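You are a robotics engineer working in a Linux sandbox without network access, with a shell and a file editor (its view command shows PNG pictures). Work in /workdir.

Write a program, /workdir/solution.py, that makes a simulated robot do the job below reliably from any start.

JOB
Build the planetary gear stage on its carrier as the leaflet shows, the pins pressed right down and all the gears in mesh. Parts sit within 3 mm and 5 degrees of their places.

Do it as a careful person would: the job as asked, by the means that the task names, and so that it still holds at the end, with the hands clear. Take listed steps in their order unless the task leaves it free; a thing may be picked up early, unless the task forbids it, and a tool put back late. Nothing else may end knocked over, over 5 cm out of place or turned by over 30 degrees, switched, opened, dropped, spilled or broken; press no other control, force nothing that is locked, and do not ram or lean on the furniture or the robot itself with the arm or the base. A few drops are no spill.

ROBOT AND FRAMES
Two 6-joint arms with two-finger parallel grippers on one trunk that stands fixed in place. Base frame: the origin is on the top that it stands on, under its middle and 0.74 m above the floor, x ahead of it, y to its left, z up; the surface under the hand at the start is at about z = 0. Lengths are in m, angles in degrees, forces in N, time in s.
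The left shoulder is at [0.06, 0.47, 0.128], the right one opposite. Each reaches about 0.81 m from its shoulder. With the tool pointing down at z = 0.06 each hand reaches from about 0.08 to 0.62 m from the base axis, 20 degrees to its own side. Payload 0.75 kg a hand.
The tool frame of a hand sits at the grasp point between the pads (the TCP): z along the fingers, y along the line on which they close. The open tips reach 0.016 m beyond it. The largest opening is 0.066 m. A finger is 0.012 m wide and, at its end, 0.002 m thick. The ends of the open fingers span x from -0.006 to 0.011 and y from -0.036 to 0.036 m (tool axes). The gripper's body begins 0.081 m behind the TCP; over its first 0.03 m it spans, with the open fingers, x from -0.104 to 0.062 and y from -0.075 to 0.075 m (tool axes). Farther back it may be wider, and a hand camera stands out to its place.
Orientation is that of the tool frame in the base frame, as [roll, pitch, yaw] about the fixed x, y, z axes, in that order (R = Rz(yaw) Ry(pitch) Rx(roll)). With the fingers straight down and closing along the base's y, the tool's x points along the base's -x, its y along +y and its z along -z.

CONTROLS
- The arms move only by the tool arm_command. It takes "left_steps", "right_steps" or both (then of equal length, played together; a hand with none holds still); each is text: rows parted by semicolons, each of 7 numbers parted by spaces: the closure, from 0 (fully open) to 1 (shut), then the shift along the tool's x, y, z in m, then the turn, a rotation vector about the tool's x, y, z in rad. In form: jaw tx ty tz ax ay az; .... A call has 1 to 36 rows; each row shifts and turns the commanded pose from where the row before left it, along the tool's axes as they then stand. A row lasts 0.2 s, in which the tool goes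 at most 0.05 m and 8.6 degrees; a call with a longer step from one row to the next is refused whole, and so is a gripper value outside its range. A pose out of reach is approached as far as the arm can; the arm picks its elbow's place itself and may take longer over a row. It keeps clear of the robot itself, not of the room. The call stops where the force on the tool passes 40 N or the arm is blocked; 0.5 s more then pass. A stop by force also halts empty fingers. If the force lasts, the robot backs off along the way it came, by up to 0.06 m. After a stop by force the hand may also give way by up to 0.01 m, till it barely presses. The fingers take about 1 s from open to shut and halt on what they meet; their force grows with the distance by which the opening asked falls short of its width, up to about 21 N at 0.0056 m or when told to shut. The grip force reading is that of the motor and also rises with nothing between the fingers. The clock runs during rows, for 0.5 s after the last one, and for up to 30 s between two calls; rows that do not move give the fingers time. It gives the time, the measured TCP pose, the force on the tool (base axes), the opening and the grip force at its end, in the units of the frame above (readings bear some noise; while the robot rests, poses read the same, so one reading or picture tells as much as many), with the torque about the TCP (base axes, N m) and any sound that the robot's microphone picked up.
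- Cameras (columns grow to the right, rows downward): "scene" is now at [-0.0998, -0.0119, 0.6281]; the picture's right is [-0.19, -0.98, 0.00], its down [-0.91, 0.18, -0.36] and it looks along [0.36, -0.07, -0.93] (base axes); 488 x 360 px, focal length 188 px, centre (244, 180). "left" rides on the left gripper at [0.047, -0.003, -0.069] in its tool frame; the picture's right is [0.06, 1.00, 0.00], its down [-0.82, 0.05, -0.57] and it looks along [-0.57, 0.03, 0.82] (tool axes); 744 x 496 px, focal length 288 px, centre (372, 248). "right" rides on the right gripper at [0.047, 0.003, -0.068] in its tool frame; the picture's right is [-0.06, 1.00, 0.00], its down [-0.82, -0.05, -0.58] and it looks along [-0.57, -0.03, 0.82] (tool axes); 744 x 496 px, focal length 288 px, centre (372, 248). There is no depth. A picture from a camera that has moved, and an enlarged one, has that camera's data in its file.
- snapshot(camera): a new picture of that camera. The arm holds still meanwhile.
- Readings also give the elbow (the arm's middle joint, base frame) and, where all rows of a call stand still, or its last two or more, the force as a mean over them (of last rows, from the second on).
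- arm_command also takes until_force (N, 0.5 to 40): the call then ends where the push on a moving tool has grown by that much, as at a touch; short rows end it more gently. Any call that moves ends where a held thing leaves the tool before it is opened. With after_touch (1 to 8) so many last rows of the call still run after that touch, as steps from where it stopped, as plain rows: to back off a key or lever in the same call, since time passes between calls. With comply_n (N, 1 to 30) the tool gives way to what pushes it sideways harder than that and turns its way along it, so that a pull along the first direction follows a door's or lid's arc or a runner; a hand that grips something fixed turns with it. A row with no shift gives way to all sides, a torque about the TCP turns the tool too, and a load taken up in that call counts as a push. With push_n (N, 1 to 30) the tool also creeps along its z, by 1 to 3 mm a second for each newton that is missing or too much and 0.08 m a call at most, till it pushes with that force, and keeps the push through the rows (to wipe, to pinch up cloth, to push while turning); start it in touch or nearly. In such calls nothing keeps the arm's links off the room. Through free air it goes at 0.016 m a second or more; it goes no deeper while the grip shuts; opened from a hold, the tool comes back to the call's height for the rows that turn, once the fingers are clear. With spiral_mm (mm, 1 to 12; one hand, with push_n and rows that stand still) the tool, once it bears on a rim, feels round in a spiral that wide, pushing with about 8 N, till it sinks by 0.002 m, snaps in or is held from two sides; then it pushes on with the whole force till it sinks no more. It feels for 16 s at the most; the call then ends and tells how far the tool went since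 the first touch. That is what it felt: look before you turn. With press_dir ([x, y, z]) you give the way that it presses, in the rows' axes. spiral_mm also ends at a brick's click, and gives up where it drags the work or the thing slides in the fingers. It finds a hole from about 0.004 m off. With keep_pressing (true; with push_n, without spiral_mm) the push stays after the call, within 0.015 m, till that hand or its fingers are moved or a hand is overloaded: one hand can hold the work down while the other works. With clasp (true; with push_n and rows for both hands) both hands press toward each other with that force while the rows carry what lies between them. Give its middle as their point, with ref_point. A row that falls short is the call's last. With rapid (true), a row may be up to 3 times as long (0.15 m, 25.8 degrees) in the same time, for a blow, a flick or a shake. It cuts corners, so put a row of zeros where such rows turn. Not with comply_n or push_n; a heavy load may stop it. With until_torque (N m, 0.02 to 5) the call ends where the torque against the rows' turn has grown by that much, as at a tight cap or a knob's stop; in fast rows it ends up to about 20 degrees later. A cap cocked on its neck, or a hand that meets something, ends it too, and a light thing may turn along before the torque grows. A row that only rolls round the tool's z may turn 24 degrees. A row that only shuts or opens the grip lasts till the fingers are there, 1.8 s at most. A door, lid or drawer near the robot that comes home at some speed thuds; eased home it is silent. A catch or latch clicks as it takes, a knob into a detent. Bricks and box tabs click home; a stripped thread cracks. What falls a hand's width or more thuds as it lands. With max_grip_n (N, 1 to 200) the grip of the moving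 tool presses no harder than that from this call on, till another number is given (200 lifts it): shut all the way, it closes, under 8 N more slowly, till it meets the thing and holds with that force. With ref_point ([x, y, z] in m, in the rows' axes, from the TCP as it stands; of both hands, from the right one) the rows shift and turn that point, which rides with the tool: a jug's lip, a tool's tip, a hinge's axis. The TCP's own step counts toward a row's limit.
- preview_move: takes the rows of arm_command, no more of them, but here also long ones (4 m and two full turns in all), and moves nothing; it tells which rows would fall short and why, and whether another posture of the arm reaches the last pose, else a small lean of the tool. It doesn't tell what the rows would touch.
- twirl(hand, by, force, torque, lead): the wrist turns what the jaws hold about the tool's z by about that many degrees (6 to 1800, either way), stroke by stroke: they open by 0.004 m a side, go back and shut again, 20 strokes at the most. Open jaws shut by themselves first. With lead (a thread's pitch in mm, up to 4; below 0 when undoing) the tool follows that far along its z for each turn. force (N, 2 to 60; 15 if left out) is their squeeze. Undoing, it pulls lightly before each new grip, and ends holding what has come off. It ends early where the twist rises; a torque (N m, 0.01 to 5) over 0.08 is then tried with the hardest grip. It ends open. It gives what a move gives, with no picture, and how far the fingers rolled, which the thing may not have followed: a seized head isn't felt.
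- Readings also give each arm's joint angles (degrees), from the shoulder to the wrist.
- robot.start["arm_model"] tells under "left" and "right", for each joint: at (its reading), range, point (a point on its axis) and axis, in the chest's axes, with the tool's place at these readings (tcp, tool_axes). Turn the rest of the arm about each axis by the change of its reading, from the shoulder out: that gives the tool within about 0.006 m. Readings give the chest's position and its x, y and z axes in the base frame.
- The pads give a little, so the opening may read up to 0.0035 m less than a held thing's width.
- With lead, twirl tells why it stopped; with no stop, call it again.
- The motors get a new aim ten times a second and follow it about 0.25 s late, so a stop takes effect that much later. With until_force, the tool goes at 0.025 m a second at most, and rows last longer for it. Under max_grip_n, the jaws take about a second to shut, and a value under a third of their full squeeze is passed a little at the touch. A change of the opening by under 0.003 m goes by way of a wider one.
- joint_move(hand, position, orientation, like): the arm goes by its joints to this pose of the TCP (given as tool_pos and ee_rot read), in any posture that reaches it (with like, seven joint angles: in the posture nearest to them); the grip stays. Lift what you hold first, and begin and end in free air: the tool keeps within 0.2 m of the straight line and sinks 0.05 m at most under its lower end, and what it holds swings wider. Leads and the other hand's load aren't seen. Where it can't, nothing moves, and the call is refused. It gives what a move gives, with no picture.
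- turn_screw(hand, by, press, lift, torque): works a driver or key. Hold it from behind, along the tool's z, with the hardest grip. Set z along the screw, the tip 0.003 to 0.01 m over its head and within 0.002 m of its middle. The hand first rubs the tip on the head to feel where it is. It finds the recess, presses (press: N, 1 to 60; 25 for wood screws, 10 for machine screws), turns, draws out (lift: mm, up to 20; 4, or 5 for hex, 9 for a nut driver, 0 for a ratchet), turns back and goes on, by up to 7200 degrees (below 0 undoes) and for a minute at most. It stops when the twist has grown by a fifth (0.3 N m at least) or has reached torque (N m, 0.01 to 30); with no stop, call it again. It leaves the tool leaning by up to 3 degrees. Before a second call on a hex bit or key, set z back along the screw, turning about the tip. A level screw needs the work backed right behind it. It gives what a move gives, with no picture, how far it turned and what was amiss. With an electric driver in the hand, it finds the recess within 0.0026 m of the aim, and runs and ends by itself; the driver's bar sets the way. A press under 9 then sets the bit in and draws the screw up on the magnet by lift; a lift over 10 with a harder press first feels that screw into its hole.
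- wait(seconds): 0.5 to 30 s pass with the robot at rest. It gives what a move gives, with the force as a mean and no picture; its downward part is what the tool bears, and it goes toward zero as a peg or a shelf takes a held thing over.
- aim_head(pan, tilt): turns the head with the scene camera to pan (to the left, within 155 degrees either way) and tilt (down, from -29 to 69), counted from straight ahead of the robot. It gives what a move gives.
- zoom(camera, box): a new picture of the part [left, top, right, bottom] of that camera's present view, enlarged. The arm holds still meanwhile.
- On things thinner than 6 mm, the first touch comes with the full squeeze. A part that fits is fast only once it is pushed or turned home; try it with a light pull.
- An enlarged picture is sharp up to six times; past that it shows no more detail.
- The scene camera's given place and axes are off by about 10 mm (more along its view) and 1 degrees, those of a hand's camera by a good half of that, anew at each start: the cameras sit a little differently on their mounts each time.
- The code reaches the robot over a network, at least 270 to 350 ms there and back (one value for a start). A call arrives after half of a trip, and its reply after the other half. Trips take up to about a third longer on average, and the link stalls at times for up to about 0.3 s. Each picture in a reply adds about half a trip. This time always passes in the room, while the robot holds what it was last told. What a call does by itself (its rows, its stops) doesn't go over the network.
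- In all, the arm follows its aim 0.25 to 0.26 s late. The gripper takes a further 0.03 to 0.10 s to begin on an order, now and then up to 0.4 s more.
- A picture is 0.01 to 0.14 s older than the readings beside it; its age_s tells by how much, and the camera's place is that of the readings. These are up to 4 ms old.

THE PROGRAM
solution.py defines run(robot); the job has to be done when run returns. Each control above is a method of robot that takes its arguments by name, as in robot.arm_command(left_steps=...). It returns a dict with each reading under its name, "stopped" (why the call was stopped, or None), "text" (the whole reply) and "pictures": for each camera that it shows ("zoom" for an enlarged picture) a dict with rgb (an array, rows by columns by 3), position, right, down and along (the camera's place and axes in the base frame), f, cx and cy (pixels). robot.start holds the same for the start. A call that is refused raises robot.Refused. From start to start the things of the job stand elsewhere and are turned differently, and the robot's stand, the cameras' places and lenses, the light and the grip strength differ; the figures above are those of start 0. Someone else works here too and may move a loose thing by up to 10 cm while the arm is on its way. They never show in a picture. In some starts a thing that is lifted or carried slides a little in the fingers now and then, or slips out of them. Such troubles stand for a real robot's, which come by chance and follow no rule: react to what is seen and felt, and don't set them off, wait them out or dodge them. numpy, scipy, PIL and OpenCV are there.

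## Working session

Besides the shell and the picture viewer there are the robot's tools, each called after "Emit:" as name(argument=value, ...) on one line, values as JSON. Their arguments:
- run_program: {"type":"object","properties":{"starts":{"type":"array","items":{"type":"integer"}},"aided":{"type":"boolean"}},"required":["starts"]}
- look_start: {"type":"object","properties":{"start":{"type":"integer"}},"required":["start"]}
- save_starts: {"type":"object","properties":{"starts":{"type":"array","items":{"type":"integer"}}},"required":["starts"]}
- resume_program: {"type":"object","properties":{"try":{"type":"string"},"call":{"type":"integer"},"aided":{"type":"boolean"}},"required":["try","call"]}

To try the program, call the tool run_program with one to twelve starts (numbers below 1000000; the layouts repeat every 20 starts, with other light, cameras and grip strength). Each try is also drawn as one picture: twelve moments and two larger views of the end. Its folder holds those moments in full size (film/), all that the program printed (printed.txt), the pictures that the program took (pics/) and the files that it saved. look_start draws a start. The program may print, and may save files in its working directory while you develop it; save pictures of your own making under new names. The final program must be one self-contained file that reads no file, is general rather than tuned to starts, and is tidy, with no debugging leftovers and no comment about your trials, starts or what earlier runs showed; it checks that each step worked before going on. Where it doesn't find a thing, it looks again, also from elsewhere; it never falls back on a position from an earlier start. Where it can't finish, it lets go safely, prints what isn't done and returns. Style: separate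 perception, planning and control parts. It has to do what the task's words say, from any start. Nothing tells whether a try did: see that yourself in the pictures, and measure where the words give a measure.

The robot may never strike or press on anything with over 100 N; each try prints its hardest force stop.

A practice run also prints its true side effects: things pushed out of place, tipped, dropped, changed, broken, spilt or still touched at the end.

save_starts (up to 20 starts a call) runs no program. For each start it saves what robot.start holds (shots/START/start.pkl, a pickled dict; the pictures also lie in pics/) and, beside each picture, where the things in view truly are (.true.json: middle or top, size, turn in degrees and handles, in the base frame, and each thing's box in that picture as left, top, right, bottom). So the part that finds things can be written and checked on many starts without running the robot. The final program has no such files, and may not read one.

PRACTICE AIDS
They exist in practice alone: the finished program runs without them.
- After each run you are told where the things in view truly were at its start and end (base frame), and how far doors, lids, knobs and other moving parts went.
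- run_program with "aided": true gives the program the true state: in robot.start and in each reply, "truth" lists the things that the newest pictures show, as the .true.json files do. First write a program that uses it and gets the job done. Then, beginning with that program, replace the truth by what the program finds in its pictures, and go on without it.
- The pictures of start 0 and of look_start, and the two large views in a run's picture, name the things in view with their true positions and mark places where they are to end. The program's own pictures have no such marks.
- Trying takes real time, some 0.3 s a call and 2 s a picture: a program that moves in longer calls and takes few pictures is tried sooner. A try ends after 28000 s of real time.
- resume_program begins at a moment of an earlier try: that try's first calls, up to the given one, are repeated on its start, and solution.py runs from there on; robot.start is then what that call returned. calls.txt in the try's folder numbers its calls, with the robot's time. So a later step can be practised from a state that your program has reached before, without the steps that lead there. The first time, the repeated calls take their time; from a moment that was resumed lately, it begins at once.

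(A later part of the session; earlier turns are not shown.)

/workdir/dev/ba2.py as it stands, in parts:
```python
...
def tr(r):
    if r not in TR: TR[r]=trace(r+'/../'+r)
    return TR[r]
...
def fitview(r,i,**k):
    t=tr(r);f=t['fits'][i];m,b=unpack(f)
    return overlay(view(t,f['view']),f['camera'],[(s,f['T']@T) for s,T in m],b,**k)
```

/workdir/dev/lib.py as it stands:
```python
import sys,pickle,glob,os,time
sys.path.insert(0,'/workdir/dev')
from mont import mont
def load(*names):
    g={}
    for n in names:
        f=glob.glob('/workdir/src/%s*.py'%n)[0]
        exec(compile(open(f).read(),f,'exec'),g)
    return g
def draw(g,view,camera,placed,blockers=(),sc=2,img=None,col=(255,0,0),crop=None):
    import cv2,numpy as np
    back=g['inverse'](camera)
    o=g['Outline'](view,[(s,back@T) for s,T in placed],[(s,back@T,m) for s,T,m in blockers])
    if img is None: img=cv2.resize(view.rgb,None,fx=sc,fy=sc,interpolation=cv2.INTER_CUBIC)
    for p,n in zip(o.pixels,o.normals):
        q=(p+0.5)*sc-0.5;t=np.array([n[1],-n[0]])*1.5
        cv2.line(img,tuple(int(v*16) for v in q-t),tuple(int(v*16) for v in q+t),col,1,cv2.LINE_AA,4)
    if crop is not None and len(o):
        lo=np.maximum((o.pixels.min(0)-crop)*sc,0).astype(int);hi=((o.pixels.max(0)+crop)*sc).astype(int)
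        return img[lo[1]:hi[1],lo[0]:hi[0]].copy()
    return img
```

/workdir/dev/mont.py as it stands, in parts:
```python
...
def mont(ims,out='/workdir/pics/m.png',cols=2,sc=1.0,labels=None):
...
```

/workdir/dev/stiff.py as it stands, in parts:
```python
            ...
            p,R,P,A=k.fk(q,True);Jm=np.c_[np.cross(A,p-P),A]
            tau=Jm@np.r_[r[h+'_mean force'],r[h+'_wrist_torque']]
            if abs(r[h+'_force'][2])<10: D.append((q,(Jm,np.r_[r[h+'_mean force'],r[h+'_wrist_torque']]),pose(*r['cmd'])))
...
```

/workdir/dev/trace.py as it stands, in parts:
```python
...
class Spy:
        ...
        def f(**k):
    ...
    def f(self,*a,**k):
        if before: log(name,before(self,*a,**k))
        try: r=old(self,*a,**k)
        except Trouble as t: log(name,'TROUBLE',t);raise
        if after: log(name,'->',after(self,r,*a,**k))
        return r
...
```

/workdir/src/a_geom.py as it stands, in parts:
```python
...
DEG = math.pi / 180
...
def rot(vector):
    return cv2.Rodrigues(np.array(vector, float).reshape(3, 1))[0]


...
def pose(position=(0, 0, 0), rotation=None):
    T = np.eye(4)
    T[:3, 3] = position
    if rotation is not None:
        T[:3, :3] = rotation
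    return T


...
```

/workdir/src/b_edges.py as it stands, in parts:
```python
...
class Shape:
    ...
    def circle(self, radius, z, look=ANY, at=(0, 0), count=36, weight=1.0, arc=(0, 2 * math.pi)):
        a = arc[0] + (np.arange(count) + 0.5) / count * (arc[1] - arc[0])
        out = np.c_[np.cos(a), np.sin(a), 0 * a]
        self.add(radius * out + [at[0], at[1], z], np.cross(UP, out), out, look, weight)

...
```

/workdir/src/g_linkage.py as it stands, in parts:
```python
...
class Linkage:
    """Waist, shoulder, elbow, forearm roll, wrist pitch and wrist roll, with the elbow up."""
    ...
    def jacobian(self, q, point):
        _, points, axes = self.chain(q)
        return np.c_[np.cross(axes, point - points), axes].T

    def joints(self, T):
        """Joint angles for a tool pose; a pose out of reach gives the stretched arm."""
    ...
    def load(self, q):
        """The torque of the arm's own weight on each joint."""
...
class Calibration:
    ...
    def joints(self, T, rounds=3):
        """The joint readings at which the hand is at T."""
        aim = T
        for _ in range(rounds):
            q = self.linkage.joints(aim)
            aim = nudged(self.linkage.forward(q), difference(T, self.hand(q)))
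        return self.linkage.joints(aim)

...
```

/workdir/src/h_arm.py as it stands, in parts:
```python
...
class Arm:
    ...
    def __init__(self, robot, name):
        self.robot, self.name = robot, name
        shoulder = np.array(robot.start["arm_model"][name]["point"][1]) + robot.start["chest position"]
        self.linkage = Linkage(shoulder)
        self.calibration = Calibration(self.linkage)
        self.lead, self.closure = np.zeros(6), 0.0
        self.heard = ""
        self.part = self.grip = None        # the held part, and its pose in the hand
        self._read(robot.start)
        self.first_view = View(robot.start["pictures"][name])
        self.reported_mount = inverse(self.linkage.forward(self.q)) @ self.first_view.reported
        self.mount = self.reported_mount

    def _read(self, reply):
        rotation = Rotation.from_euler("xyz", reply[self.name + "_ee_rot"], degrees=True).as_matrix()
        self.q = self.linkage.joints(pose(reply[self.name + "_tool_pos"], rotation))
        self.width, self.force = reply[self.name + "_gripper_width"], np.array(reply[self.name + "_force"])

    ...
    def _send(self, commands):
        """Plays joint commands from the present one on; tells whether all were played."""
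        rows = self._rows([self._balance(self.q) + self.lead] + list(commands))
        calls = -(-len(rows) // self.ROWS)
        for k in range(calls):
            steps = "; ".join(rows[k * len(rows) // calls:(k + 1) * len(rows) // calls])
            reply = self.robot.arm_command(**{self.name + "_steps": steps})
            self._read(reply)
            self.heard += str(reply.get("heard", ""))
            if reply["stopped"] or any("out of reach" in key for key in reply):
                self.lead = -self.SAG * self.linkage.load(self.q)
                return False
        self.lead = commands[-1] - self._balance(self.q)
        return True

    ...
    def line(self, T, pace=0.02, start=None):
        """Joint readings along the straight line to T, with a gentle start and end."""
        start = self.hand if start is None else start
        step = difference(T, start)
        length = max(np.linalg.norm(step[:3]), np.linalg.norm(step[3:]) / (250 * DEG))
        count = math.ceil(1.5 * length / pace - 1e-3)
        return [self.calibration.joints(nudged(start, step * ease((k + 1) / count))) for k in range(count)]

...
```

```bash
cd /workdir; cat dev/ov.py dev/mont.py; cat runs/013_start16/log.txt | cut -c1-200 | sed -n 1,60p
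```

```text
# usage: ov.py run fit,fit[+fit] [scale] [cols] [crop]
from lib import *
import numpy as np,cv2
g=load('a_','b_','c_');globals().update(g)
SH={k.name:k.shape for k in(PIN,BUSH,PLANET,RING,SUN,PLATE)};SH.update(fixture=FIXTURE,rack=RACK,stand=STAND)
def shp(s):
    if isinstance(s,str): return SH[s]
    x=Shape();x.__dict__.update(s);return x
def trace(run):
    return pickle.load(open(glob.glob('/workdir/runs/%s*/trace.pkl'%run)[0],'rb'))
def view(t,n):
    p=dict(t['views'][n]);p['rgb']=cv2.imdecode(p['rgb'],1);return View(p)
def unpack(f): return [(shp(s),T) for s,T in f['members']],[(shp(s),T,m) for s,T,m in f['blockers']]
if __name__=='__main__':
    t=trace(sys.argv[1]);sc=float(sys.argv[3]) if len(sys.argv)>3 else 1;ims=[];crop=int(sys.argv[5]) if len(sys.argv)>5 else None
    for item in sys.argv[2].split(','):
        if item[0]=='v': ims.append(cv2.resize(view(t,int(item[1:])).rgb,None,fx=sc,fy=sc));continue
        img=None;ks=item.split('+')
        for j,(k,col) in enumerate(zip(ks,[(255,0,0),(0,255,0),(0,0,255),(255,255,0)])):
            f=t['fits'][int(k)];v=view(t,f['view']);m,b=unpack(f)
            img=draw(g,v,f['camera'],[(s,f['T']@T) for s,T in m],b,sc,img,col,crop if j==len(ks)-1 else None)
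        ims.append(img)
    mont(ims,cols=int(sys.argv[4]) if len(sys.argv)>4 else 2,labels=sys.argv[2].split(','))
from PIL import Image, ImageDraw
import numpy as np
def mont(ims,out='/workdir/pics/m.png',cols=2,sc=1.0,labels=None):
    ims=[Image.fromarray(i) if isinstance(i,np.ndarray) else (Image.open(i) if isinstance(i,str) else i) for i in ims]
    w=int(max(i.width for i in ims)*sc);h=int(max(i.height for i in ims)*sc)
    M=Image.new('RGB',(w*cols,h*((len(ims)+cols-1)//cols)))
    for k,im in enumerate(ims):
        if sc!=1: im=im.resize((int(im.width*sc),int(im.height*sc)),Image.LANCZOS)
        im=im.convert('RGB')
        if labels: ImageDraw.Draw(im).text((4,4),str(labels[k]),fill='red')
        M.paste(im,((k%cols)*w,(k//cols)*h))
    M.save(out)
  16.0 c10 p7   fit#0 v3 stand 0.88 n116 [-5.96  3.18 -4.53  0.68  0.7  -0.21]
  16.0 c10 p7 survey -> [('pin', [35.0, 100.0]), ('pin', [35.0, 142.0]), ('pin', [35.0, 184.0]), ('sun', [35.0, 238.0]), ('ring', [20.0, -244.0]), ('plate', [205.0, -470.0]), ('planet', [131.0, 144.0]
  16.0 c10 p7 CKPT 0 call 10
  16.0 c10 p7 install ('pin', array([  66.66, -100.91,   14.  ]))
  16.0 c10 p7   fit#1 v0 fingers 0.94 n132 [ 4.91  1.26  0.39 -0.24 -0.1   0.72]
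  32.3 c11 p7 travel -> ('left', array([ 1.64, -0.49, -0.52,  0.18,  0.8 ,  0.31]), 'q', array([-86.,  20.,  72.,  -1.,  79.,   0.]))
  32.3 c12 p8   fit#2 v4 fixture 0.75 n532 [ 5.97  6.12  2.62  1.43 -0.02 -3.45]
  37.0 c13 p8 travel -> ('left', array([ 1.2 , -0.4 , -0.75,  0.09, -0.3 , -0.14]), 'q', array([-87.,  41.,  43.,  -0.,  98., -27.]))
  37.0 c14 p9   fit#3 v5 fixture 0.76 n493 [-0.34  1.13 -1.06  0.05 -0.15 -0.14]
  41.7 c15 p9 travel -> ('left', array([-0.35, -0.22, -1.64, -0.01,  0.28,  0.07]), 'q', array([-80.,  29.,  67.,  -7.,  78.,  41.]))
  41.7 c16 p10   fit#4 v6 fixture 0.73 n503 [-0.3  -0.11 -0.06 -0.31  0.03  0.01]
  41.7 c16 p10 calibrate -> (array([-0.82,  0.19,  0.43,  0.76, -2.05, -4.22, -0.05, -0.18]), array([-0.43, -1.05,  0.01,  0.06, -0.86, -0.08]), array([ 0.15,  0.18, -0.17]))
  41.7 c16 p10 pick ('left', 'pin', array([ 34.75, 183.73,   4.  ]), 'tilt 10')
  45.1 c17 p10 set_fingers -> 32.0 -> 31.9
  50.6 c18 p10 travel -> ('left', array([ 0.01,  0.2 , -1.38,  0.13,  0.  , -0.03]), 'q', array([-95., -15., 131.,   1.,  56.,  -2.]))
  50.6 c19 p11   fit#5 v7 rack 0.76 n284 [ 2.54  1.13 -2.51  0.24 -0.25  0.08]
  50.6 c19 p11   fit#6 v7 pin 0.72 n62 [ 0.01 -0.13 -0.07 -0.04  0.02 -0.  ]
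  53.5 c21 p12   fit#7 v8 rack 0.73 n293 [ 1.3  -0.13 -0.77  0.17  0.01  0.09]
  53.5 c21 p12   fit#8 v8 pin 0.74 n62 [-0.03 -0.03 -0.22  0.07  0.07  0.  ]
  55.6 c22 p12 poise -> (True, array([ 0.78,  0.18,  0.  , -0.18, -0.18,  0.31]), 'h -0.3', {'tries': 4})
  57.2 c23 p12 set_fingers -> 0.0 -> 10.5
  59.3 c24 p12 pick -> [-0.12  0.   -0.34 -0.22 -0.25 -0.27]
  66.9 c25 p12 travel -> ('left', array([-3.64, -0.53, -3.84,  0.6 , -0.29, -0.57]), 'q', array([-89.,  41.,  57.,   1.,  75.,  -3.]))
  66.9 c26 p13   fit#9 v9 pin 0.77 n80 [-1.02  0.13 -0.77 -0.71  0.06  0.  ]
  66.9 c26 p13   fit#10 v9 fixture 0.74 n239 [-0.01 -0.23 -0.31 -0.01 -0.01  0.09]
  66.9 c26 p13 _sight_work -> ('foot', array([  63.42, -101.43,   35.28]), 'lean 1.2')
  70.3 c28 p13 poise -> (True, array([-0.03,  0.26, -0.  ,  0.09, -0.42,  0.31]), 'h 3.0', {'tries': 4})
  70.3 c29 p14   fit#11 v10 pin 0.77 n79 [ 0.13 -0.02 -0.24  0.12 -0.08  0.  ]
  70.3 c29 p14   fit#12 v10 fixture 0.72 n221 [-0.09  0.08 -0.02  0.01  0.03  0.01]
  70.3 c29 p14 _sight_work -> ('foot', array([  66.37, -101.31,   28.01]), 'lean 0.7')
  70.3 c29 p14 poise -> (True, array([ 0.3 , -0.15, -0.  ,  0.16, -0.56, -0.  ]), 'h 3.0', {'tries': 0})
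  73.6 c30 p14 dip -> (True, array([ 0.93, -0.34,  3.06, -0.2 ,  0.5 , -0.01]), array([0. , 4.7, 1.8]))
  78.7 c31 p14 wriggle -> (True, array([ 0.47,  0.92, -3.26,  0.22,  0.03, -0.14]), array([ -1. , -11. ,   6.9]))
  80.3 c32 p14 lower -> (True, array([ 0.84, -0.29,  2.49, -0.38,  0.01, -0.06]), array([ 0.3, -2.6,  9.7]))
  85.4 c33 p14 wriggle -> (True, array([ 0.55, -0.39,  0.26, -0.08,  0.03, -0.05]), array([ 0.6, -7. ,  7.7]))
  90.6 c34 p14 TEXT ['heard: snap']
  90.6 c34 p14 wriggle -> (True, array([ 0.57,  0.8 , -1.32,  0.33,  0.01, -0.65]), array([ 0.1, -2. , 11.2]))
  93.9 c36 p14 set_fingers -> 18.0 -> 18.5
  97.8 c38 p14 set_fingers -> 42.0 -> 41.6
  97.8 c39 p15   fit#13 v11 fixture 0.71 n317 [-0.04 -0.14  0.06  0.07 -0.   -0.05]
  97.8 c39 p15   fit#14 v11 pin 0.77 n60 [-0.09 -0.03 -1.   -0.73  0.21  0.  ]
  97.8 c39 p15 inspect -> (True, array([-0.09, -0.03, -1.  , -0.73,  0.21,  0.  ]))
  97.8 c39 p15 TRUTH [  66.66 -100.91   14.  ] [('planet pin', [0.067, -0.1, 0.034], 2, [0.014, 0.054])]
  97.8 c39 p15 CKPT 1 call 39
  97.8 c39 p15 install ('pin', array([ 116.15, -129.5 ,   14.  ]))
  97.8 c39 p15 pick ('left', 'pin', array([ 34.75, 141.73,   4.  ]), 'tilt 10')
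 101.2 c40 p15 set_fingers -> 32.0 -> 32.5
 108.4 c41 p15 travel -> ('left', array([ 1.14,  0.49, -0.29, -0.08,  0.05, -0.19]), 'q', array([-93.,  -7., 123.,   0.,  56.,  -0.]))
 108.4 c42 p16   fit#15 v12 rack 0.75 n200 [ 0.6  -0.04 -0.52  0.02 -0.35  0.03]
 108.4 c42 p16   fit#16 v12 pin 0.70 n62 [-0.15 -0.04 -0.07 -0.01  0.22  0.  ]
 111.2 c44 p17   fit#17 v13 rack 0.73 n204 [ 0.69 -0.11 -0.16  0.11  0.17  0.02]
 111.2 c44 p17   fit#18 v13 pin 0.74 n62 [-0.   -0.01 -0.25  0.23  0.07  0.  ]
 114.4 c46 p17 poise -> (True, array([ 0.47, -0.65,  0.  , -0.5 ,  0.02, -0.15]), 'h -0.6', {'tries': 4})
 116.2 c47 p17 set_fingers -> 0.0 -> 10.5
 118.3 c48 p17 pick -> [-1.22  0.   -0.43  0.05 -0.61  0.15]
 127.5 c50 p17 travel -> ('left', array([-3.92, -1.01, -0.  ,  0.24, -0.02, -0.36]), 'q', array([-84.,  51.,  39.,  -0.,  84.,   2.]))
 127.5 c51 p18   fit#19 v14 pin 0.71 n80 [-0.02  0.03  0.22 -0.74  0.57 -0.  ]
 127.5 c51 p18   fit#20 v14 fixture 0.62 n298 [-0.12  0.22  0.33 -0.19 -0.01 -0.12]
 127.5 c51 p18 _sight_work -> ('foot', array([ 112.43, -129.9 ,   37.35]), 'lean 1.3')
 133.7 c55 p18 poise -> (False, array([-0.01, -0.44, -0.  ,  0.16,  0.25, -0.19]), 'h 2.0', {'tries': 4})
```

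View /workdir/runs/013_start16/film.png

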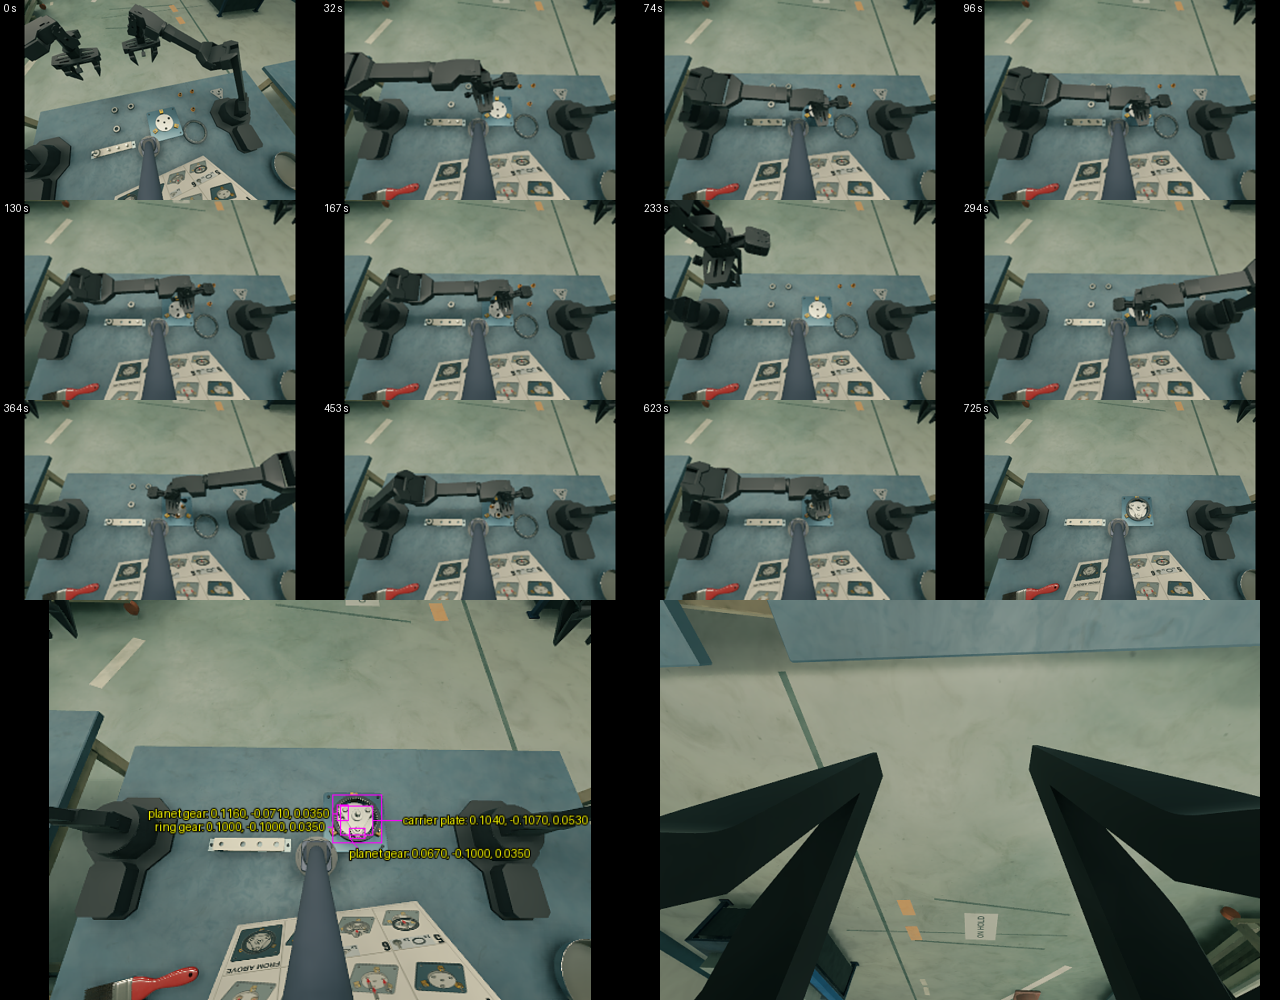

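```bash
cd /workdir/dev; grep -n fingers ../runs/013_start3/log.txt | grep fit; cat > q2.py <<'E'
from ba2 import *
r='013_start3';t=tr(r)
idx=[i for i,f in enumerate(t['fits']) if not isinstance(f['members'][0][0],str)]
print(idx)
mont([fitview(r,i,size=744,box=(0,0,744,496)) for i in idx],cols=2)
E
python3 q2.py
```

```text
5:   7.7 c10 p7   fit#1 v1 fingers 0.88 n132 [-0.16 -3.62 -5.99 -0.31  0.13  0.26]
131: 189.3 c97 p29   fit#43 v0 fingers 0.41 n132 [ 4.36 -3.22  1.66 -0.28 -0.02  0.31]
[1, 43]
```

View /workdir/pics/m.png

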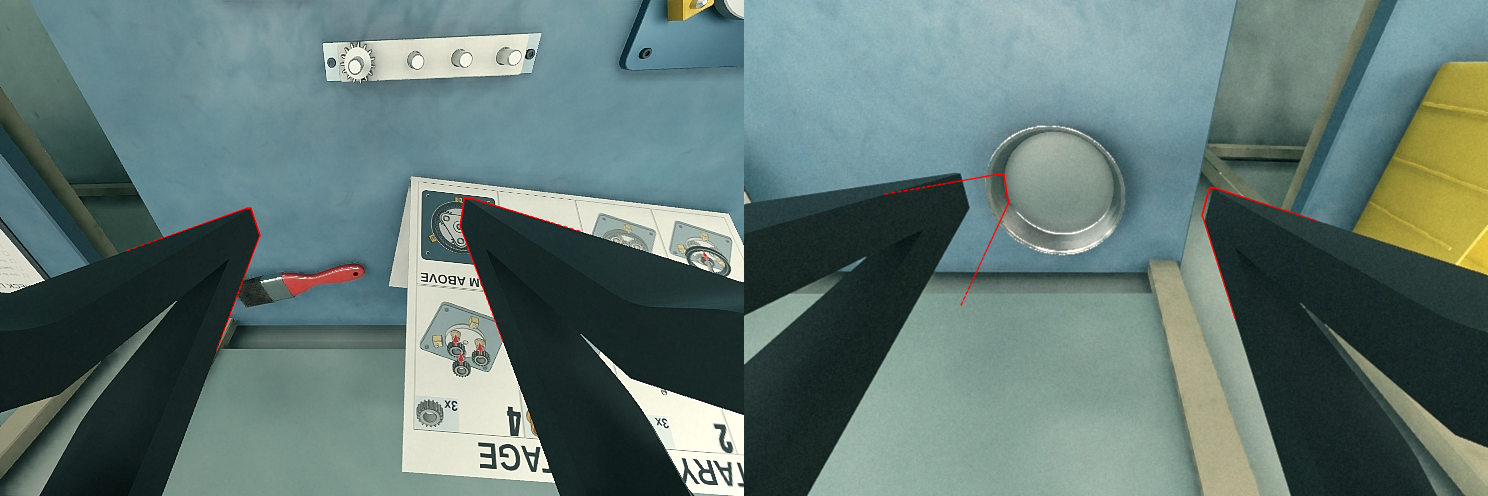

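```bash
cd /workdir/runs; for r in 012_start1 012_start4 012_start16 013_start16 013_start5; do echo == $r; awk '/install .*(ring|sun|plate)/{p=1} p' $r/log.txt | grep -E "install|dip|wriggle|lower|TROUBLE|inspect ->|_sight_work" | cut -c1-170 | sed 's/array//g; s/  */ /g'| head -44; done; grep -n -B8 -A6 "left the tool" 013_start6/log.txt | cut -c1-200 | sed 's/array//g; s/  */ /g'
```

```text
== 012_start1
== 012_start4
== 012_start16
== 013_start16
 497.7 c228 p60 install ('ring', ([ 99.66, -100.91, 28. ]))
 536.5 c241 p63 _sight_work -> ('foot', ([ 99.55, -100.25, 54.69]), 'lean 0.8')
 541.4 c245 p64 _sight_work -> ('foot', ([100.06, -99.4 , 42.37]), 'lean 2.9')
 547.8 c250 p65 _sight_work -> ('foot', ([100.61, -99.55, 45.26]), 'lean 0.4')
 551.7 c251 p65 dip -> (True, ([ 0.58, -0.47, 4.3 , -0.61, -0.23, -0.05]), ([-0.4, -6.1, 3.6]))
 556.9 c252 p65 wriggle -> (True, ([-0.1 , -3.07, -2.67, -0.68, 0.23, -0.41]), ([-0.5, 2.5, -4. ]))
 558.8 c253 p65 lower -> (True, ([ 0.56, -1.47, 0.64, -0.05, -0.04, 0.09]), ([0.2, 2.3, 6.4]))
 565.3 c258 p66 inspect -> (True, ([ 0.04, 0.17, -0.71, 0.13, -0.17, -0. ]))
 565.3 c258 p66 install ('sun', ([ 99.66, -100.91, 16. ]))
 608.4 c271 p69 _sight_work -> ('foot', ([ 96.32, -101.18, 43.74]), 'lean 0.6')
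 614.7 c276 p70 _sight_work -> ('foot', ([ 97.57, -101.17, 35.72]), 'lean 1.0')
 619.8 c280 p71 _sight_work -> ('foot', ([ 99.1 , -102.12, 36.2 ]), 'lean 0.9')
 623.5 c281 p71 dip -> (True, ([ 0.32, -0.31, 6.62, -0.19, 0.47, -0.02]), ([-1.6, 3.1, 4.5]))
 628.6 c282 p71 wriggle -> (True, ([-0.23, 2.31, -5.74, 1.02, -0.17, -0.12]), ([ 1.7, -10.8, 3.7]))
 630.3 c283 p71 lower -> (True, ([ 0.15, 0.92, 3.12, -0.08, -0.1 , -0.06]), ([-0.4, -3.5, -1.1]))
 635.4 c284 p71 wriggle -> (True, ([ 0.16, 1.98, -5.2 , 0.62, -0.09, -0.26]), ([ 1.6, -13.6, 2.5]))
 636.9 c285 p71 lower -> (True, ([ 0.44, 0.39, 0.71, -0.08, -0.1 , -0.07]), ([ 0.3, -10.3, 9.4]))
 643.7 c290 p72 inspect -> (True, ([ 0.22, 0.04, -0.53, 0.32, -0.02, 0. ]))
 643.7 c290 p72 install ('plate', ([ 99.66, -100.91, 42.5 ]))
 680.1 c302 p75 _sight_work -> ('foot', ([ 100.57, -100.48, 90.11]), 'lean 0.7')
 682.8 c304 p76 _sight_work -> ('foot', ([100.55, -99.32, 78.82]), 'lean 0.7')
 689.6 c309 p77 _sight_work -> ('foot', ([ 99.88, -99.21, 78.26]), 'lean 0.9')
 693.7 c312 p78 _sight_work -> ('foot', ([100.86, -99.96, 78.26]), 'lean 1.1')
 698.0 c315 p79 _sight_work -> ('foot', ([ 100.36, -100.34, 78.16]), 'lean 1.0')
 702.1 c316 p79 dip -> (True, ([-0.19, -0.75, -0.13, -0.51, -0.59, 0.21]), ([-0.9, -2.2, 0.2]))
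 704.8 c317 p79 lower -> (True, ([-0.41, 0.12, 0.45, -0.35, 0.02, -0.04]), ([-0.3, 0.8, 2.9]))
 706.5 c318 p79 lower -> (True, ([-0.45, -0.14, -0.63, 0.16, 0.08, 0.13]), ([-0.2, 2.9, 10.7]))
 713.5 c323 p80 inspect -> (True, ([ 0.11, 0.03, -0.88, -0.41, -1. , 0.04]))
== 013_start5
 524.2 c267 p76 install ('ring', ([149.49, 50.82, 28. ]))
 556.6 c279 p79 _sight_work -> ('foot', ([148.46, 52.05, 50.07]), 'lean 3.4')
 561.4 c283 p80 _sight_work -> ('foot', ([149.94, 49.22, 46.67]), 'lean 2.7')
 567.5 c288 p81 _sight_work -> ('foot', ([149.9 , 48.98, 45.49]), 'lean 0.5')
 571.1 c289 p81 dip -> (True, ([ 0.85, -0.49, 3.71, 0.3 , 0.28, -0.04]), ([-1.3, 7.7, 1.9]))
 576.2 c290 p81 wriggle -> (True, ([-0.38, 1.64, -3.9 , 0.51, -0.09, -0.35]), ([ 2.4, -7.7, -2.2]))
 578.1 c291 p81 lower -> (True, ([-0.42, 0.99, -0.68, 0.22, 0.01, 0.04]), ([-0.2, 1.4, 6.2]))
 584.6 c296 p82 inspect -> (True, ([-0.18, 0.14, -0.52, 0.04, 0.24, 0. ]))
 584.6 c296 p82 install ('sun', ([149.49, 50.82, 16. ]))
 618.9 c308 p85 _sight_work -> ('foot', ([149.53, 50.95, 44.5 ]), 'lean 0.9')
 621.5 c310 p86 _sight_work -> ('foot', ([148.7 , 51.92, 32.5 ]), 'lean 0.4')
 627.9 c315 p87 _sight_work -> ('foot', ([148.33, 51.1 , 31.99]), 'lean 0.3')
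 630.5 c317 p88 _sight_work -> ('foot', ([148.76, 51.85, 32.16]), 'lean 0.5')
 634.2 c318 p88 dip -> (True, ([ 0.13, 0.42, 5.67, 0.3 , -0.22, -0.03]), ([-0.3, -2.7, 5.8]))
 639.3 c319 p88 wriggle -> (True, ([-0.75, -1.18, -0.11, -0.1 , -0.16, 0.27]), ([ -1.4, -10.9, -1.8]))
 644.4 c320 p88 wriggle -> (True, ([ 0.71, -2.68, -0.58, -0.2 , -0.14, 0.27]), ([ -0.8, -11.2, -1.5]))
 646.3 c321 p88 lower -> (True, ([ 1.4 , -0.09, 6.76, 0.39, -0.22, 0.08]), ([-0.4, -5.6, 7.9]))
 651.4 c322 p88 wriggle -> (True, ([ 0.91, -2.39, 0.37, -0.4 , -0.13, -0.13]), ([ -1.9, -12.3, -2.2]))
 656.6 c323 p88 wriggle -> (True, ([ 0.81, -2.49, -0.71, -0.5 , -0.12, -0.13]), ([ -0.7, -10.6, -1. ]))
 658.3 c325 p89 _sight_work TROUBLE the sun isn't seen in the hand
 658.3 c325 p89 install TROUBLE the sun isn't seen in the hand
 658.3 c325 p89 install ('sun', ([149.49, 50.82, 16. ]))
 661.9 c327 p90 _sight_work TROUBLE the sun isn't seen in the hand
 661.9 c327 p90 install TROUBLE the sun isn't seen in the hand
 661.9 c327 p90 install ('sun', ([149.49, 50.82, 16. ]))
 665.0 c329 p91 _sight_work TROUBLE the sun isn't seen in the hand
 665.0 c329 p91 install TROUBLE the sun isn't seen in the hand
 665.0 c329 p91 install ('sun', ([149.49, 50.82, 16. ]))
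 667.9 c331 p92 _sight_work TROUBLE the sun isn't seen in the hand
 667.9 c331 p92 install TROUBLE the sun isn't seen in the hand
197- 359.3 c160 p43 pick ('right', 'planet', ([ -28.06, -264.97, 0. ]), 'tilt 0')
198- 360.9 c161 p43 set_fingers -> 58.5 -> 58.5
199- 370.8 c163 p43 travel -> ('right', ([ 0.54, 1.71, -0.34, 0.12, 0.16, -0.07]), 'q', ([114., -16., 137., 1., 57., -4.]))
200- 370.8 c164 p44 fit#63 v40 planet 0.73 n127 [ 0.11 -0.21 -0.83 0.01 -0.07 0. ]
201- 373.8 c166 p45 fit#64 v41 planet 0.75 n126 [ 0.04 0.25 -0.02 0.1 0.13 -0. ]
202- 375.9 c167 p45 poise -> (True, ([ 0.19, -0.46, 0. , 0.07, 0.07, 0.3 ]), 'h -0.8', {'tries': 4})
203- 377.6 c168 p45 set_fingers -> 0.0 -> 38.1
204- 379.8 c169 p45 pick -> [ 0.04 0. -0.77 -0.01 -0.29 -0.3 ]
205: 384.0 c170 p45 STOPPED stopped in row 16 (right hand): the held thing left the tool; the commanded pose is now the measured one
206: 384.0 c170 p45 TEXT ['stopped in row 16 (right hand): the held thing left the tool; the commanded pose is now the measured one']
207- 384.0 c170 p45 travel TROUBLE the right arm was stopped on its way
208- 384.0 c170 p45 install TROUBLE the right arm was stopped on its way
209- 385.6 c171 p45 set_fingers -> 10.0 -> 10.1
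210- 388.9 c172 p45 travel -> ('right', ([-0.71, -4.98, 8.28, 2.15, -0.3 , 0.23]), 'q', ([ 83., -10., 80., 1., 106., 2.]))
211- 397.2 c181 p52 fit#65 v43 stand 0.88 n116 [-3.38 -3.23 22.3 -0.09 -0.33 0.38]
212- 397.2 c181 p52 survey -> [('sun', [214.0, -388.0]), ('ring', [203.0, 103.0]), ('plate', [200.0, 294.0]), ('planet', [75.0, -204.0]), ('planet', [17.0, -112.0])]
```

```bash
cd /workdir/dev; cat > q3.py <<'E'
from ba2 import *
g2=load('a_','b_','c_','g_');L=g2['Linkage']([0,0,0])
for r in ['013_start16','013_start5','013_start3','013_start6']:
    t=tr(r)
    for m in t['moves']:
        if m['push'] is not None and m['load'] in('sun','pin','ring'):
            n=len(m['path']);kind={20:'wrig',7:'dip'}.get(n,'low')
            if kind=='low':continue
            e=(m['q1']-m['path'][-1])/DEG
            print(r[4:],m['load'],kind,'F%.1f'%m['push'][-1],'q',(m['q1'][[1,2,4]]/DEG).round(),'move',(m['path'][-1]-m['q0'])[[1,2,4]]/DEG,'err',e,'lead',m['lead1'][[1,2,4]]/DEG)
E
python3 q3.py | sed 's/  */ /g' | head -60
```

```text
start16 pin dip F0.0 q [41. 60. 71.] move [0.8 0. 0. ] err [ 0.07 -0.29 -0. 0.04 -0.25 0.07] lead [1.13 0. 0.25]
start16 pin wrig F2.5 q [41. 61. 71.] move [ 0.11 -0.03 0.11] err [ 0.07 0.11 0.4 -0.07 -0.29 0.23] lead [0.59 0.43 0.22]
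start16 pin wrig F2.5 q [41. 61. 70.] move [ 0.28 -0.36 0.46] err [ 0.07 0.02 -0.08 -0.05 -0.02 0.14] lead [ 0.7 0.91 -0.05]
start16 pin wrig F7.0 q [41. 61. 70.] move [ 0.06 0.23 -0.2 ] err [ 0.11 0.14 -0.04 -0.15 0.22 0.8 ] lead [ 1.58 1.55 -0.03]
start16 pin dip F0.0 q [48. 47. 76.] move [0.84 0. 0. ] err [ 0.01 -0.22 -0.28 0.05 0.14 0. ] lead [ 1.09 0.28 -0.14]
start16 pin wrig F2.5 q [48. 48. 76.] move [ 0.24 -0.28 0.19] err [ 0.1 0.21 0.32 0. -0.28 0.01] lead [0.44 0.53 0.19]
start16 pin wrig F2.5 q [48. 48. 75.] move [ 0.07 0.06 -0.07] err [ 0.12 -0.23 0.26 -0.12 -0.18 0.08] lead [0.84 0.59 0.09]
start16 pin wrig F3.5 q [48. 49. 75.] move [ 0.23 -0.26 0.18] err [ 0.01 -0.33 0.48 0.21 -0.31 -0.12] lead [1.09 0.56 0.27]
start16 pin wrig F7.0 q [48. 49. 74.] move [ 0.4 -0.22 -0.01] err [ 0.11 -0.11 0.58 -0.04 -0.52 0.25] lead [2.03 1.11 0.65]
start16 pin dip F0.0 q [44. 53. 85.] move [1.16 0. 0. ] err [ 0.02 -0.11 -0.29 0.01 0. 0.02] lead [ 0.96 0.29 -0. ]
start16 pin wrig F2.5 q [44. 55. 84.] move [ 0.29 -0.35 0.31] err [ 0.06 -0.06 0.19 -0.03 -0.29 0.01] lead [0.69 0.58 0.03]
start16 pin wrig F7.0 q [44. 55. 84.] move [0.14 0.01 0.02] err [ 0.01 0. 0.26 0.09 -0.23 0.24] lead [1.8 1.13 0.01]
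start16 ring dip F0.0 q [ -0. 126. 50.] move [1.43 0. 0. ] err [ 0.01 -0.72 0.16 0.05 -0.02 0.04] lead [ 1.26 -0.15 0.02]
start16 ring wrig F2.5 q [ -0. 126. 49.] move [-0.08 0.48 -1. ] err [-0.13 0.19 0.36 0.23 0.15 0.15] lead [0.08 0.26 0.04]
start16 sun dip F0.0 q [39. 58. 74.] move [1.22 0. 0. ] err [ 0.05 -0.49 -0.32 -0.02 0.24 0.08] lead [ 1.33 0.32 -0.24]
start16 sun wrig F2.5 q [40. 58. 74.] move [0.08 0.03 0.04] err [-0.09 0.46 0.15 0.25 0.39 -0.01] lead [-0.09 0.69 -0.5 ]
start16 sun wrig F2.5 q [40. 60. 72.] move [ 0.34 -0.42 0.17] err [ 0. 0.22 0.53 0.1 -0.14 0.24] lead [0.17 0.31 0.03]
start5 pin dip F0.0 q [41. 59. 77.] move [1.07 0. 0. ] err [-0.22 -0.36 0.11 0.07 -0.14 -0.02] lead [ 1.2 -0.11 0.14]
start5 pin wrig F7.0 q [41. 61. 75.] move [ 0.29 -0.26 0.23] err [-0.02 -0.05 0.58 -0.14 -0.38 0.4 ] lead [1.94 0.51 0.44]
start5 pin dip F0.0 q [45. 51. 80.] move [1.13 0. 0. ] err [-0.09 -0.38 0.02 0.02 -0.08 0.03] lead [ 1.23 -0.02 0.08]
start5 pin wrig F2.5 q [44. 53. 79.] move [-0.46 1.04 -1. ] err [-0.11 0. 0.7 -0.04 -0.66 0.08] lead [ 0.51 -0.63 0.92]
start5 pin wrig F7.0 q [45. 54. 78.] move [ 0.21 -0.26 0.28] err [-0.12 0.12 0.33 -0.02 -0.3 0.74] lead [1.71 0.91 0.34]
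start5 pin dip F0.0 q [33. 73. 72.] move [1.09 0. 0. ] err [-0.17 -0.23 0.05 -0.01 -0.09 -0.15] lead [ 1.03 -0.05 0.09]
start5 ring dip F0.0 q [ 12. 108. 59.] move [1.26 0. 0. ] err [ 0.08 -0.5 0.04 0.06 -0.03 0.1 ] lead [ 1.14 -0.03 0.03]
start5 ring wrig F2.5 q [ 12. 109. 58.] move [-0.21 0.58 -0.74] err [-0.1 0.36 0.32 0.27 -0.23 0.11] lead [-0.04 0.45 0.26]
start5 sun dip F0.0 q [38. 60. 79.] move [0.89 0. 0. ] err [-0.09 -0.66 0.09 -0.07 -0.15 -0.04] lead [ 1.49 -0.08 0.15]
start5 sun wrig F2.5 q [38. 60. 79.] move [ 0.21 -0.18 0.3 ] err [ 0.13 -0.25 0.47 -0.18 -0.14 -0.12] lead [ 0.94 -0.4 0.39]
start5 sun wrig F3.5 q [38. 60. 79.] move [ 0.29 -0.32 -0.04] err [-0.06 -0.45 0.92 -0.17 -0.29 -0.31] lead [ 1.23 -0.68 0.55]
start5 sun wrig F2.5 q [38. 60. 79.] move [ 0.37 -0.46 0.52] err [-0.06 -0.24 0.36 -0.2 0.25 0.09] lead [ 0.93 -0.29 -0.01]
start5 sun wrig F3.5 q [38. 60. 79.] move [ 0.26 -0.28 -0.36] err [-0.05 -0.14 0.39 -0.2 0.22 0.1 ] lead [ 0.92 -0.15 0.04]
start3 pin dip F0.0 q [22. 93. 67.] move [1.26 0. 0. ] err [ 0.02 -0.52 0.11 0.01 -0.08 0.03] lead [ 1.24 -0.11 0.08]
start3 pin wrig F2.5 q [22. 93. 67.] move [ 0.31 -0.28 0.38] err [ 0.06 0.14 0.29 -0.13 -0.26 0.14] lead [ 0.53 -0.14 0.23]
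start3 pin wrig F2.5 q [22. 93. 66.] move [ 0.25 -0.2 0.06] err [ 0.07 -0.22 0.33 -0.12 -0.22 -0.09] lead [ 0.89 -0.18 0.2 ]
start3 pin wrig F7.0 q [23. 93. 66.] move [ 0.32 -0.23 0.02] err [-0.12 0.02 0.43 0.12 -0.18 0.62] lead [1.61 0.6 0.06]
start3 pin dip F0.0 q [24. 89. 68.] move [1.07 0. 0. ] err [ 0.04 -0.46 0.18 -0.01 -0.16 0.06] lead [ 1.2 -0.17 0.16]
start3 pin wrig F7.0 q [24. 90. 65.] move [ 0.33 -0.34 0.36] err [ 0.15 0.02 0.58 -0.21 -0.57 0.68] lead [1.66 0.5 0.47]
start3 pin dip F0.0 q [ 16. 102. 64.] move [1.41 0. 0. ] err [ 0.1 -0.06 -0.14 0.09 0.12 0.08] lead [ 0.73 0.14 -0.12]
start3 pin wrig F2.5 q [ 15. 104. 62.] move [0.12 0.04 0.38] err [-0.01 -0.14 0.02 0.11 -0.41 0.28] lead [0.76 0.18 0.35]
start3 pin wrig F3.5 q [ 15. 104. 61.] move [ 0.15 -0.01 0.39] err [ 0.08 -0.16 0.15 -0.01 -0.42 0.13] lead [0.64 0.02 0.46]
start3 pin wrig F7.0 q [ 16. 104. 61.] move [ 0.39 0.05 -0.01] err [-0.05 0.34 0.25 0.09 -0.41 0.04] lead [1.19 0.69 0.31]
start6 pin dip F0.0 q [21. 93. 63.] move [1.31 0. 0. ] err [ 0.04 -0.49 0.16 0.04 -0.09 -0.04] lead [ 1.2 -0.16 0.09]
start6 pin wrig F7.0 q [22. 94. 62.] move [ 0.48 -0.4 0.39] err [-0.02 0.07 0.43 0.05 -0.38 0.48] lead [1.62 0.61 0.5 ]
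start6 pin dip F0.0 q [25. 88. 66.] move [1.27 0. 0. ] err [ 0.1 -0.39 -0.15 0.07 -0.08 0.14] lead [1.13 0.15 0.08]
start6 pin wrig F2.5 q [25. 88. 66.] move [0.1 0.05 0.13] err [-0.05 0.35 0.12 0.27 -0.35 -0.02] lead [0.32 0.06 0.38]
start6 pin dip F0.0 q [ 14. 104. 59.] move [1.19 0. 0. ] err [-0.01 -0.34 -0.07 0.1 -0.06 -0.08] lead [1. 0.08 0.06]
start6 pin wrig F7.0 q [ 15. 104. 57.] move [ 0.21 0.07 -0.28] err [-0.01 -0.04 0.37 0.06 -0.26 0.6 ] lead [1.62 0.62 0.37]
```

```bash
cd /workdir/dev; cat > fr.py <<'E'
from ba2 import *
import matplotlib;matplotlib.use('Agg');import matplotlib.pyplot as plt
g2=load('a_','b_','c_','g_');Linkage=g2['Linkage']
def series(r,h):
    t=tr(r);st=pickle.load(open(glob.glob(f'/workdir/runs/{r}/ckpt0.pkl')[0],'rb'))['start']
    L=Linkage(np.array(st['arm_model'][h]['point'][1])+st['chest position'])
    tool=lambda x:pose(x[h+'_tool_pos'],Rotation.from_euler('xyz',x[h+'_ee_rot'],degrees=True).as_matrix())
    C=tool(st);qp=L.joints(C);out=[];mv={m['call']:m for m in t['moves'] if m['arm']==h}
    for i,(n,k,rep) in enumerate(t['calls']):
        if n!='arm_command' or h+'_steps' not in k: continue
        cs=[L.joints(C)]
        for row in k[h+'_steps'].split(';'):
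            v=np.array(row.split(),float);C=C@pose(v[1:4],rot(v[4:]));cs.append(L.joints(C))
        T=tool(rep);q=L.joints(T)
        if rep['stopped']: C=T
        tau=L.jacobian(q,T[:3,3]).T@np.r_[rep[h+'_force'],rep[h+'_wrist_torque']]
        m=mv.get(i+1)
        out.append(dict(i=i+1,q=q,dq=q-qp,lead=cs[-1]-q,tau=tau,load=L.load(q),push=m is not None and m['push'] is not None,cs=np.array(cs),held=m and m['load'],m=m));qp=q
    return out
if __name__=='__main__':
    fig,ax=plt.subplots(4,4,figsize=(18,13))
    for k,(r,h) in enumerate([('013_start16','left'),('013_start5','right'),('013_start5','left'),('013_start6','right')]):
        S=series(r,h);A=lambda n:np.array([s[n] for s in S])
        for c,j in enumerate((1,2)):
            col=['k' if s['push'] else 'r' if s['dq'][j]>0.1*DEG else 'b' if s['dq'][j]<-0.1*DEG else 'g' for s in S]
            ax[k,2*c].scatter(A('load')[:,j],A('lead')[:,j]/DEG,c=col,s=12);ax[k,2*c].set_title(f'{r} {h} j{j} lead v load');ax[k,2*c].grid()
            ax[k,2*c+1].scatter(A('tau')[:,j],A('lead')[:,j]/DEG,c=col,s=12);ax[k,2*c+1].set_title('lead v tau');ax[k,2*c+1].grid()
    plt.tight_layout();plt.savefig('/workdir/pics/m.png',dpi=80)
E
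python3 fr.py
```

```text
Traceback (most recent call last):
  File "/workdir/dev/fr.py", line 2, in <module>
    import matplotlib;matplotlib.use('Agg');import matplotlib.pyplot as plt
    ^^^^^^^^^^^^^^^^^
ModuleNotFoundError: No module named 'matplotlib'
```

View /workdir/pics/m.png

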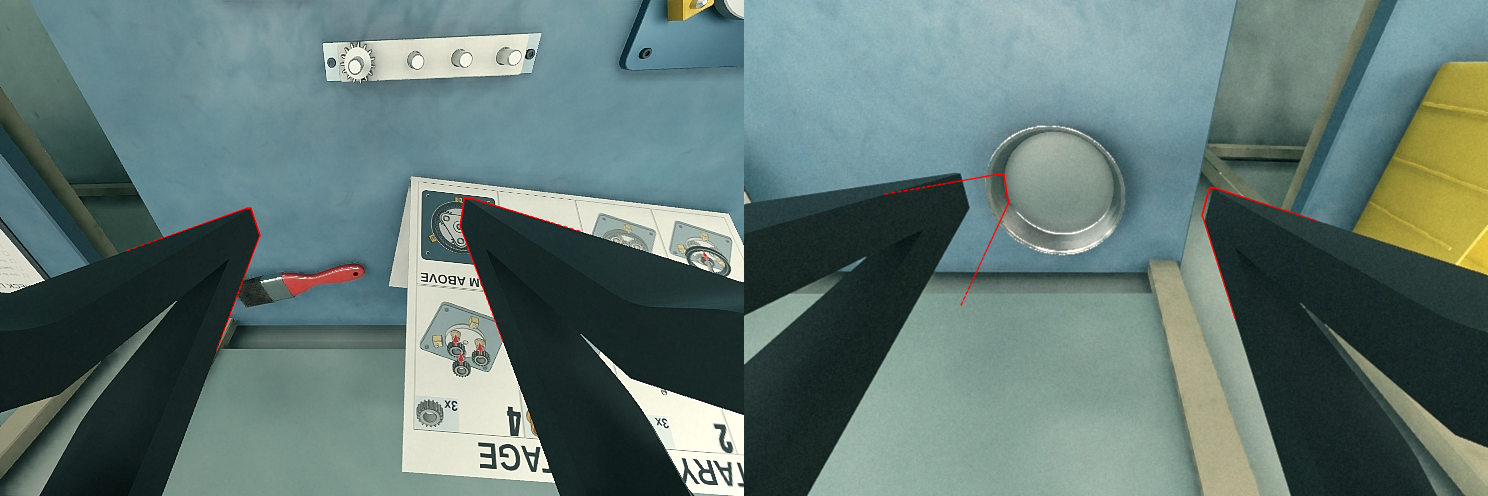

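```bash
cd /workdir/dev; cat > plot.py <<'E'
import numpy as np,cv2
COL=dict(k=(0,0,0),r=(230,0,0),b=(0,0,255),g=(0,170,0),m=(200,0,200))
def scatter(x,y,c='k',title='',size=(380,280),yl=None,xl=None):
    im=np.full((size[1],size[0],3),255,np.uint8);x,y=np.asarray(x,float),np.asarray(y,float)
    xl=xl or (x.min()-1e-6,x.max()+1e-6);yl=yl or (y.min()-1e-6,y.max()+1e-6)
    X=lambda v:int(35+(v-xl[0])/(xl[1]-xl[0])*(size[0]-45));Y=lambda v:int(size[1]-20-(v-yl[0])/(yl[1]-yl[0])*(size[1]-38))
    def ticks(l):
        s=10**np.floor(np.log10((l[1]-l[0])/3));s*=5 if (l[1]-l[0])/s>20 else 2 if (l[1]-l[0])/s>8 else 1
        return np.arange(np.ceil(l[0]/s),l[1]/s)*s
    for v in ticks(xl): cv2.line(im,(X(v),18),(X(v),size[1]-20),(220,)*3);cv2.putText(im,'%.3g'%v,(X(v)-10,size[1]-5),0,0.35,(0,0,0))
    for v in ticks(yl): cv2.line(im,(35,Y(v)),(size[0],Y(v)),(220,)*3);cv2.putText(im,'%.3g'%v,(0,Y(v)+4),0,0.35,(0,0,0))
    for a,b,k in zip(x,y,c if len(c)>1 else c*len(x)): cv2.circle(im,(X(a),Y(b)),2,COL[k],-1)
    cv2.putText(im,title,(35,12),0,0.42,(0,0,0));return im
E
python3 - <<'E'
import re
s=open('/workdir/dev/fr.py').read()
s=s.replace("import matplotlib;matplotlib.use('Agg');import matplotlib.pyplot as plt","from plot import scatter")
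s=s[:s.index("if __name__")]+'''if __name__=='__main__':
    ims=[]
    for k,(r,h) in enumerate([('013_start16','left'),('013_start5','right'),('013_start6','right')]):
        S=series(r,h);A=lambda n:np.array([s[n] for s in S])
        for c,j in enumerate((1,2)):
            col=['k' if s['push'] else 'r' if s['dq'][j]>0.1*DEG else 'b' if s['dq'][j]<-0.1*DEG else 'g' for s in S]
            ims+=[scatter(A('i'),A('lead')[:,j]/DEG,col,f'{r} {h} j{j} lead v call'),scatter(A('load')[:,j],A('tau')[:,j],col,'tau v load')]
    mont(ims,cols=4)
'''
open('/workdir/dev/fr.py','w').write(s)
E
python3 fr.py
```

```text
(no output)
```

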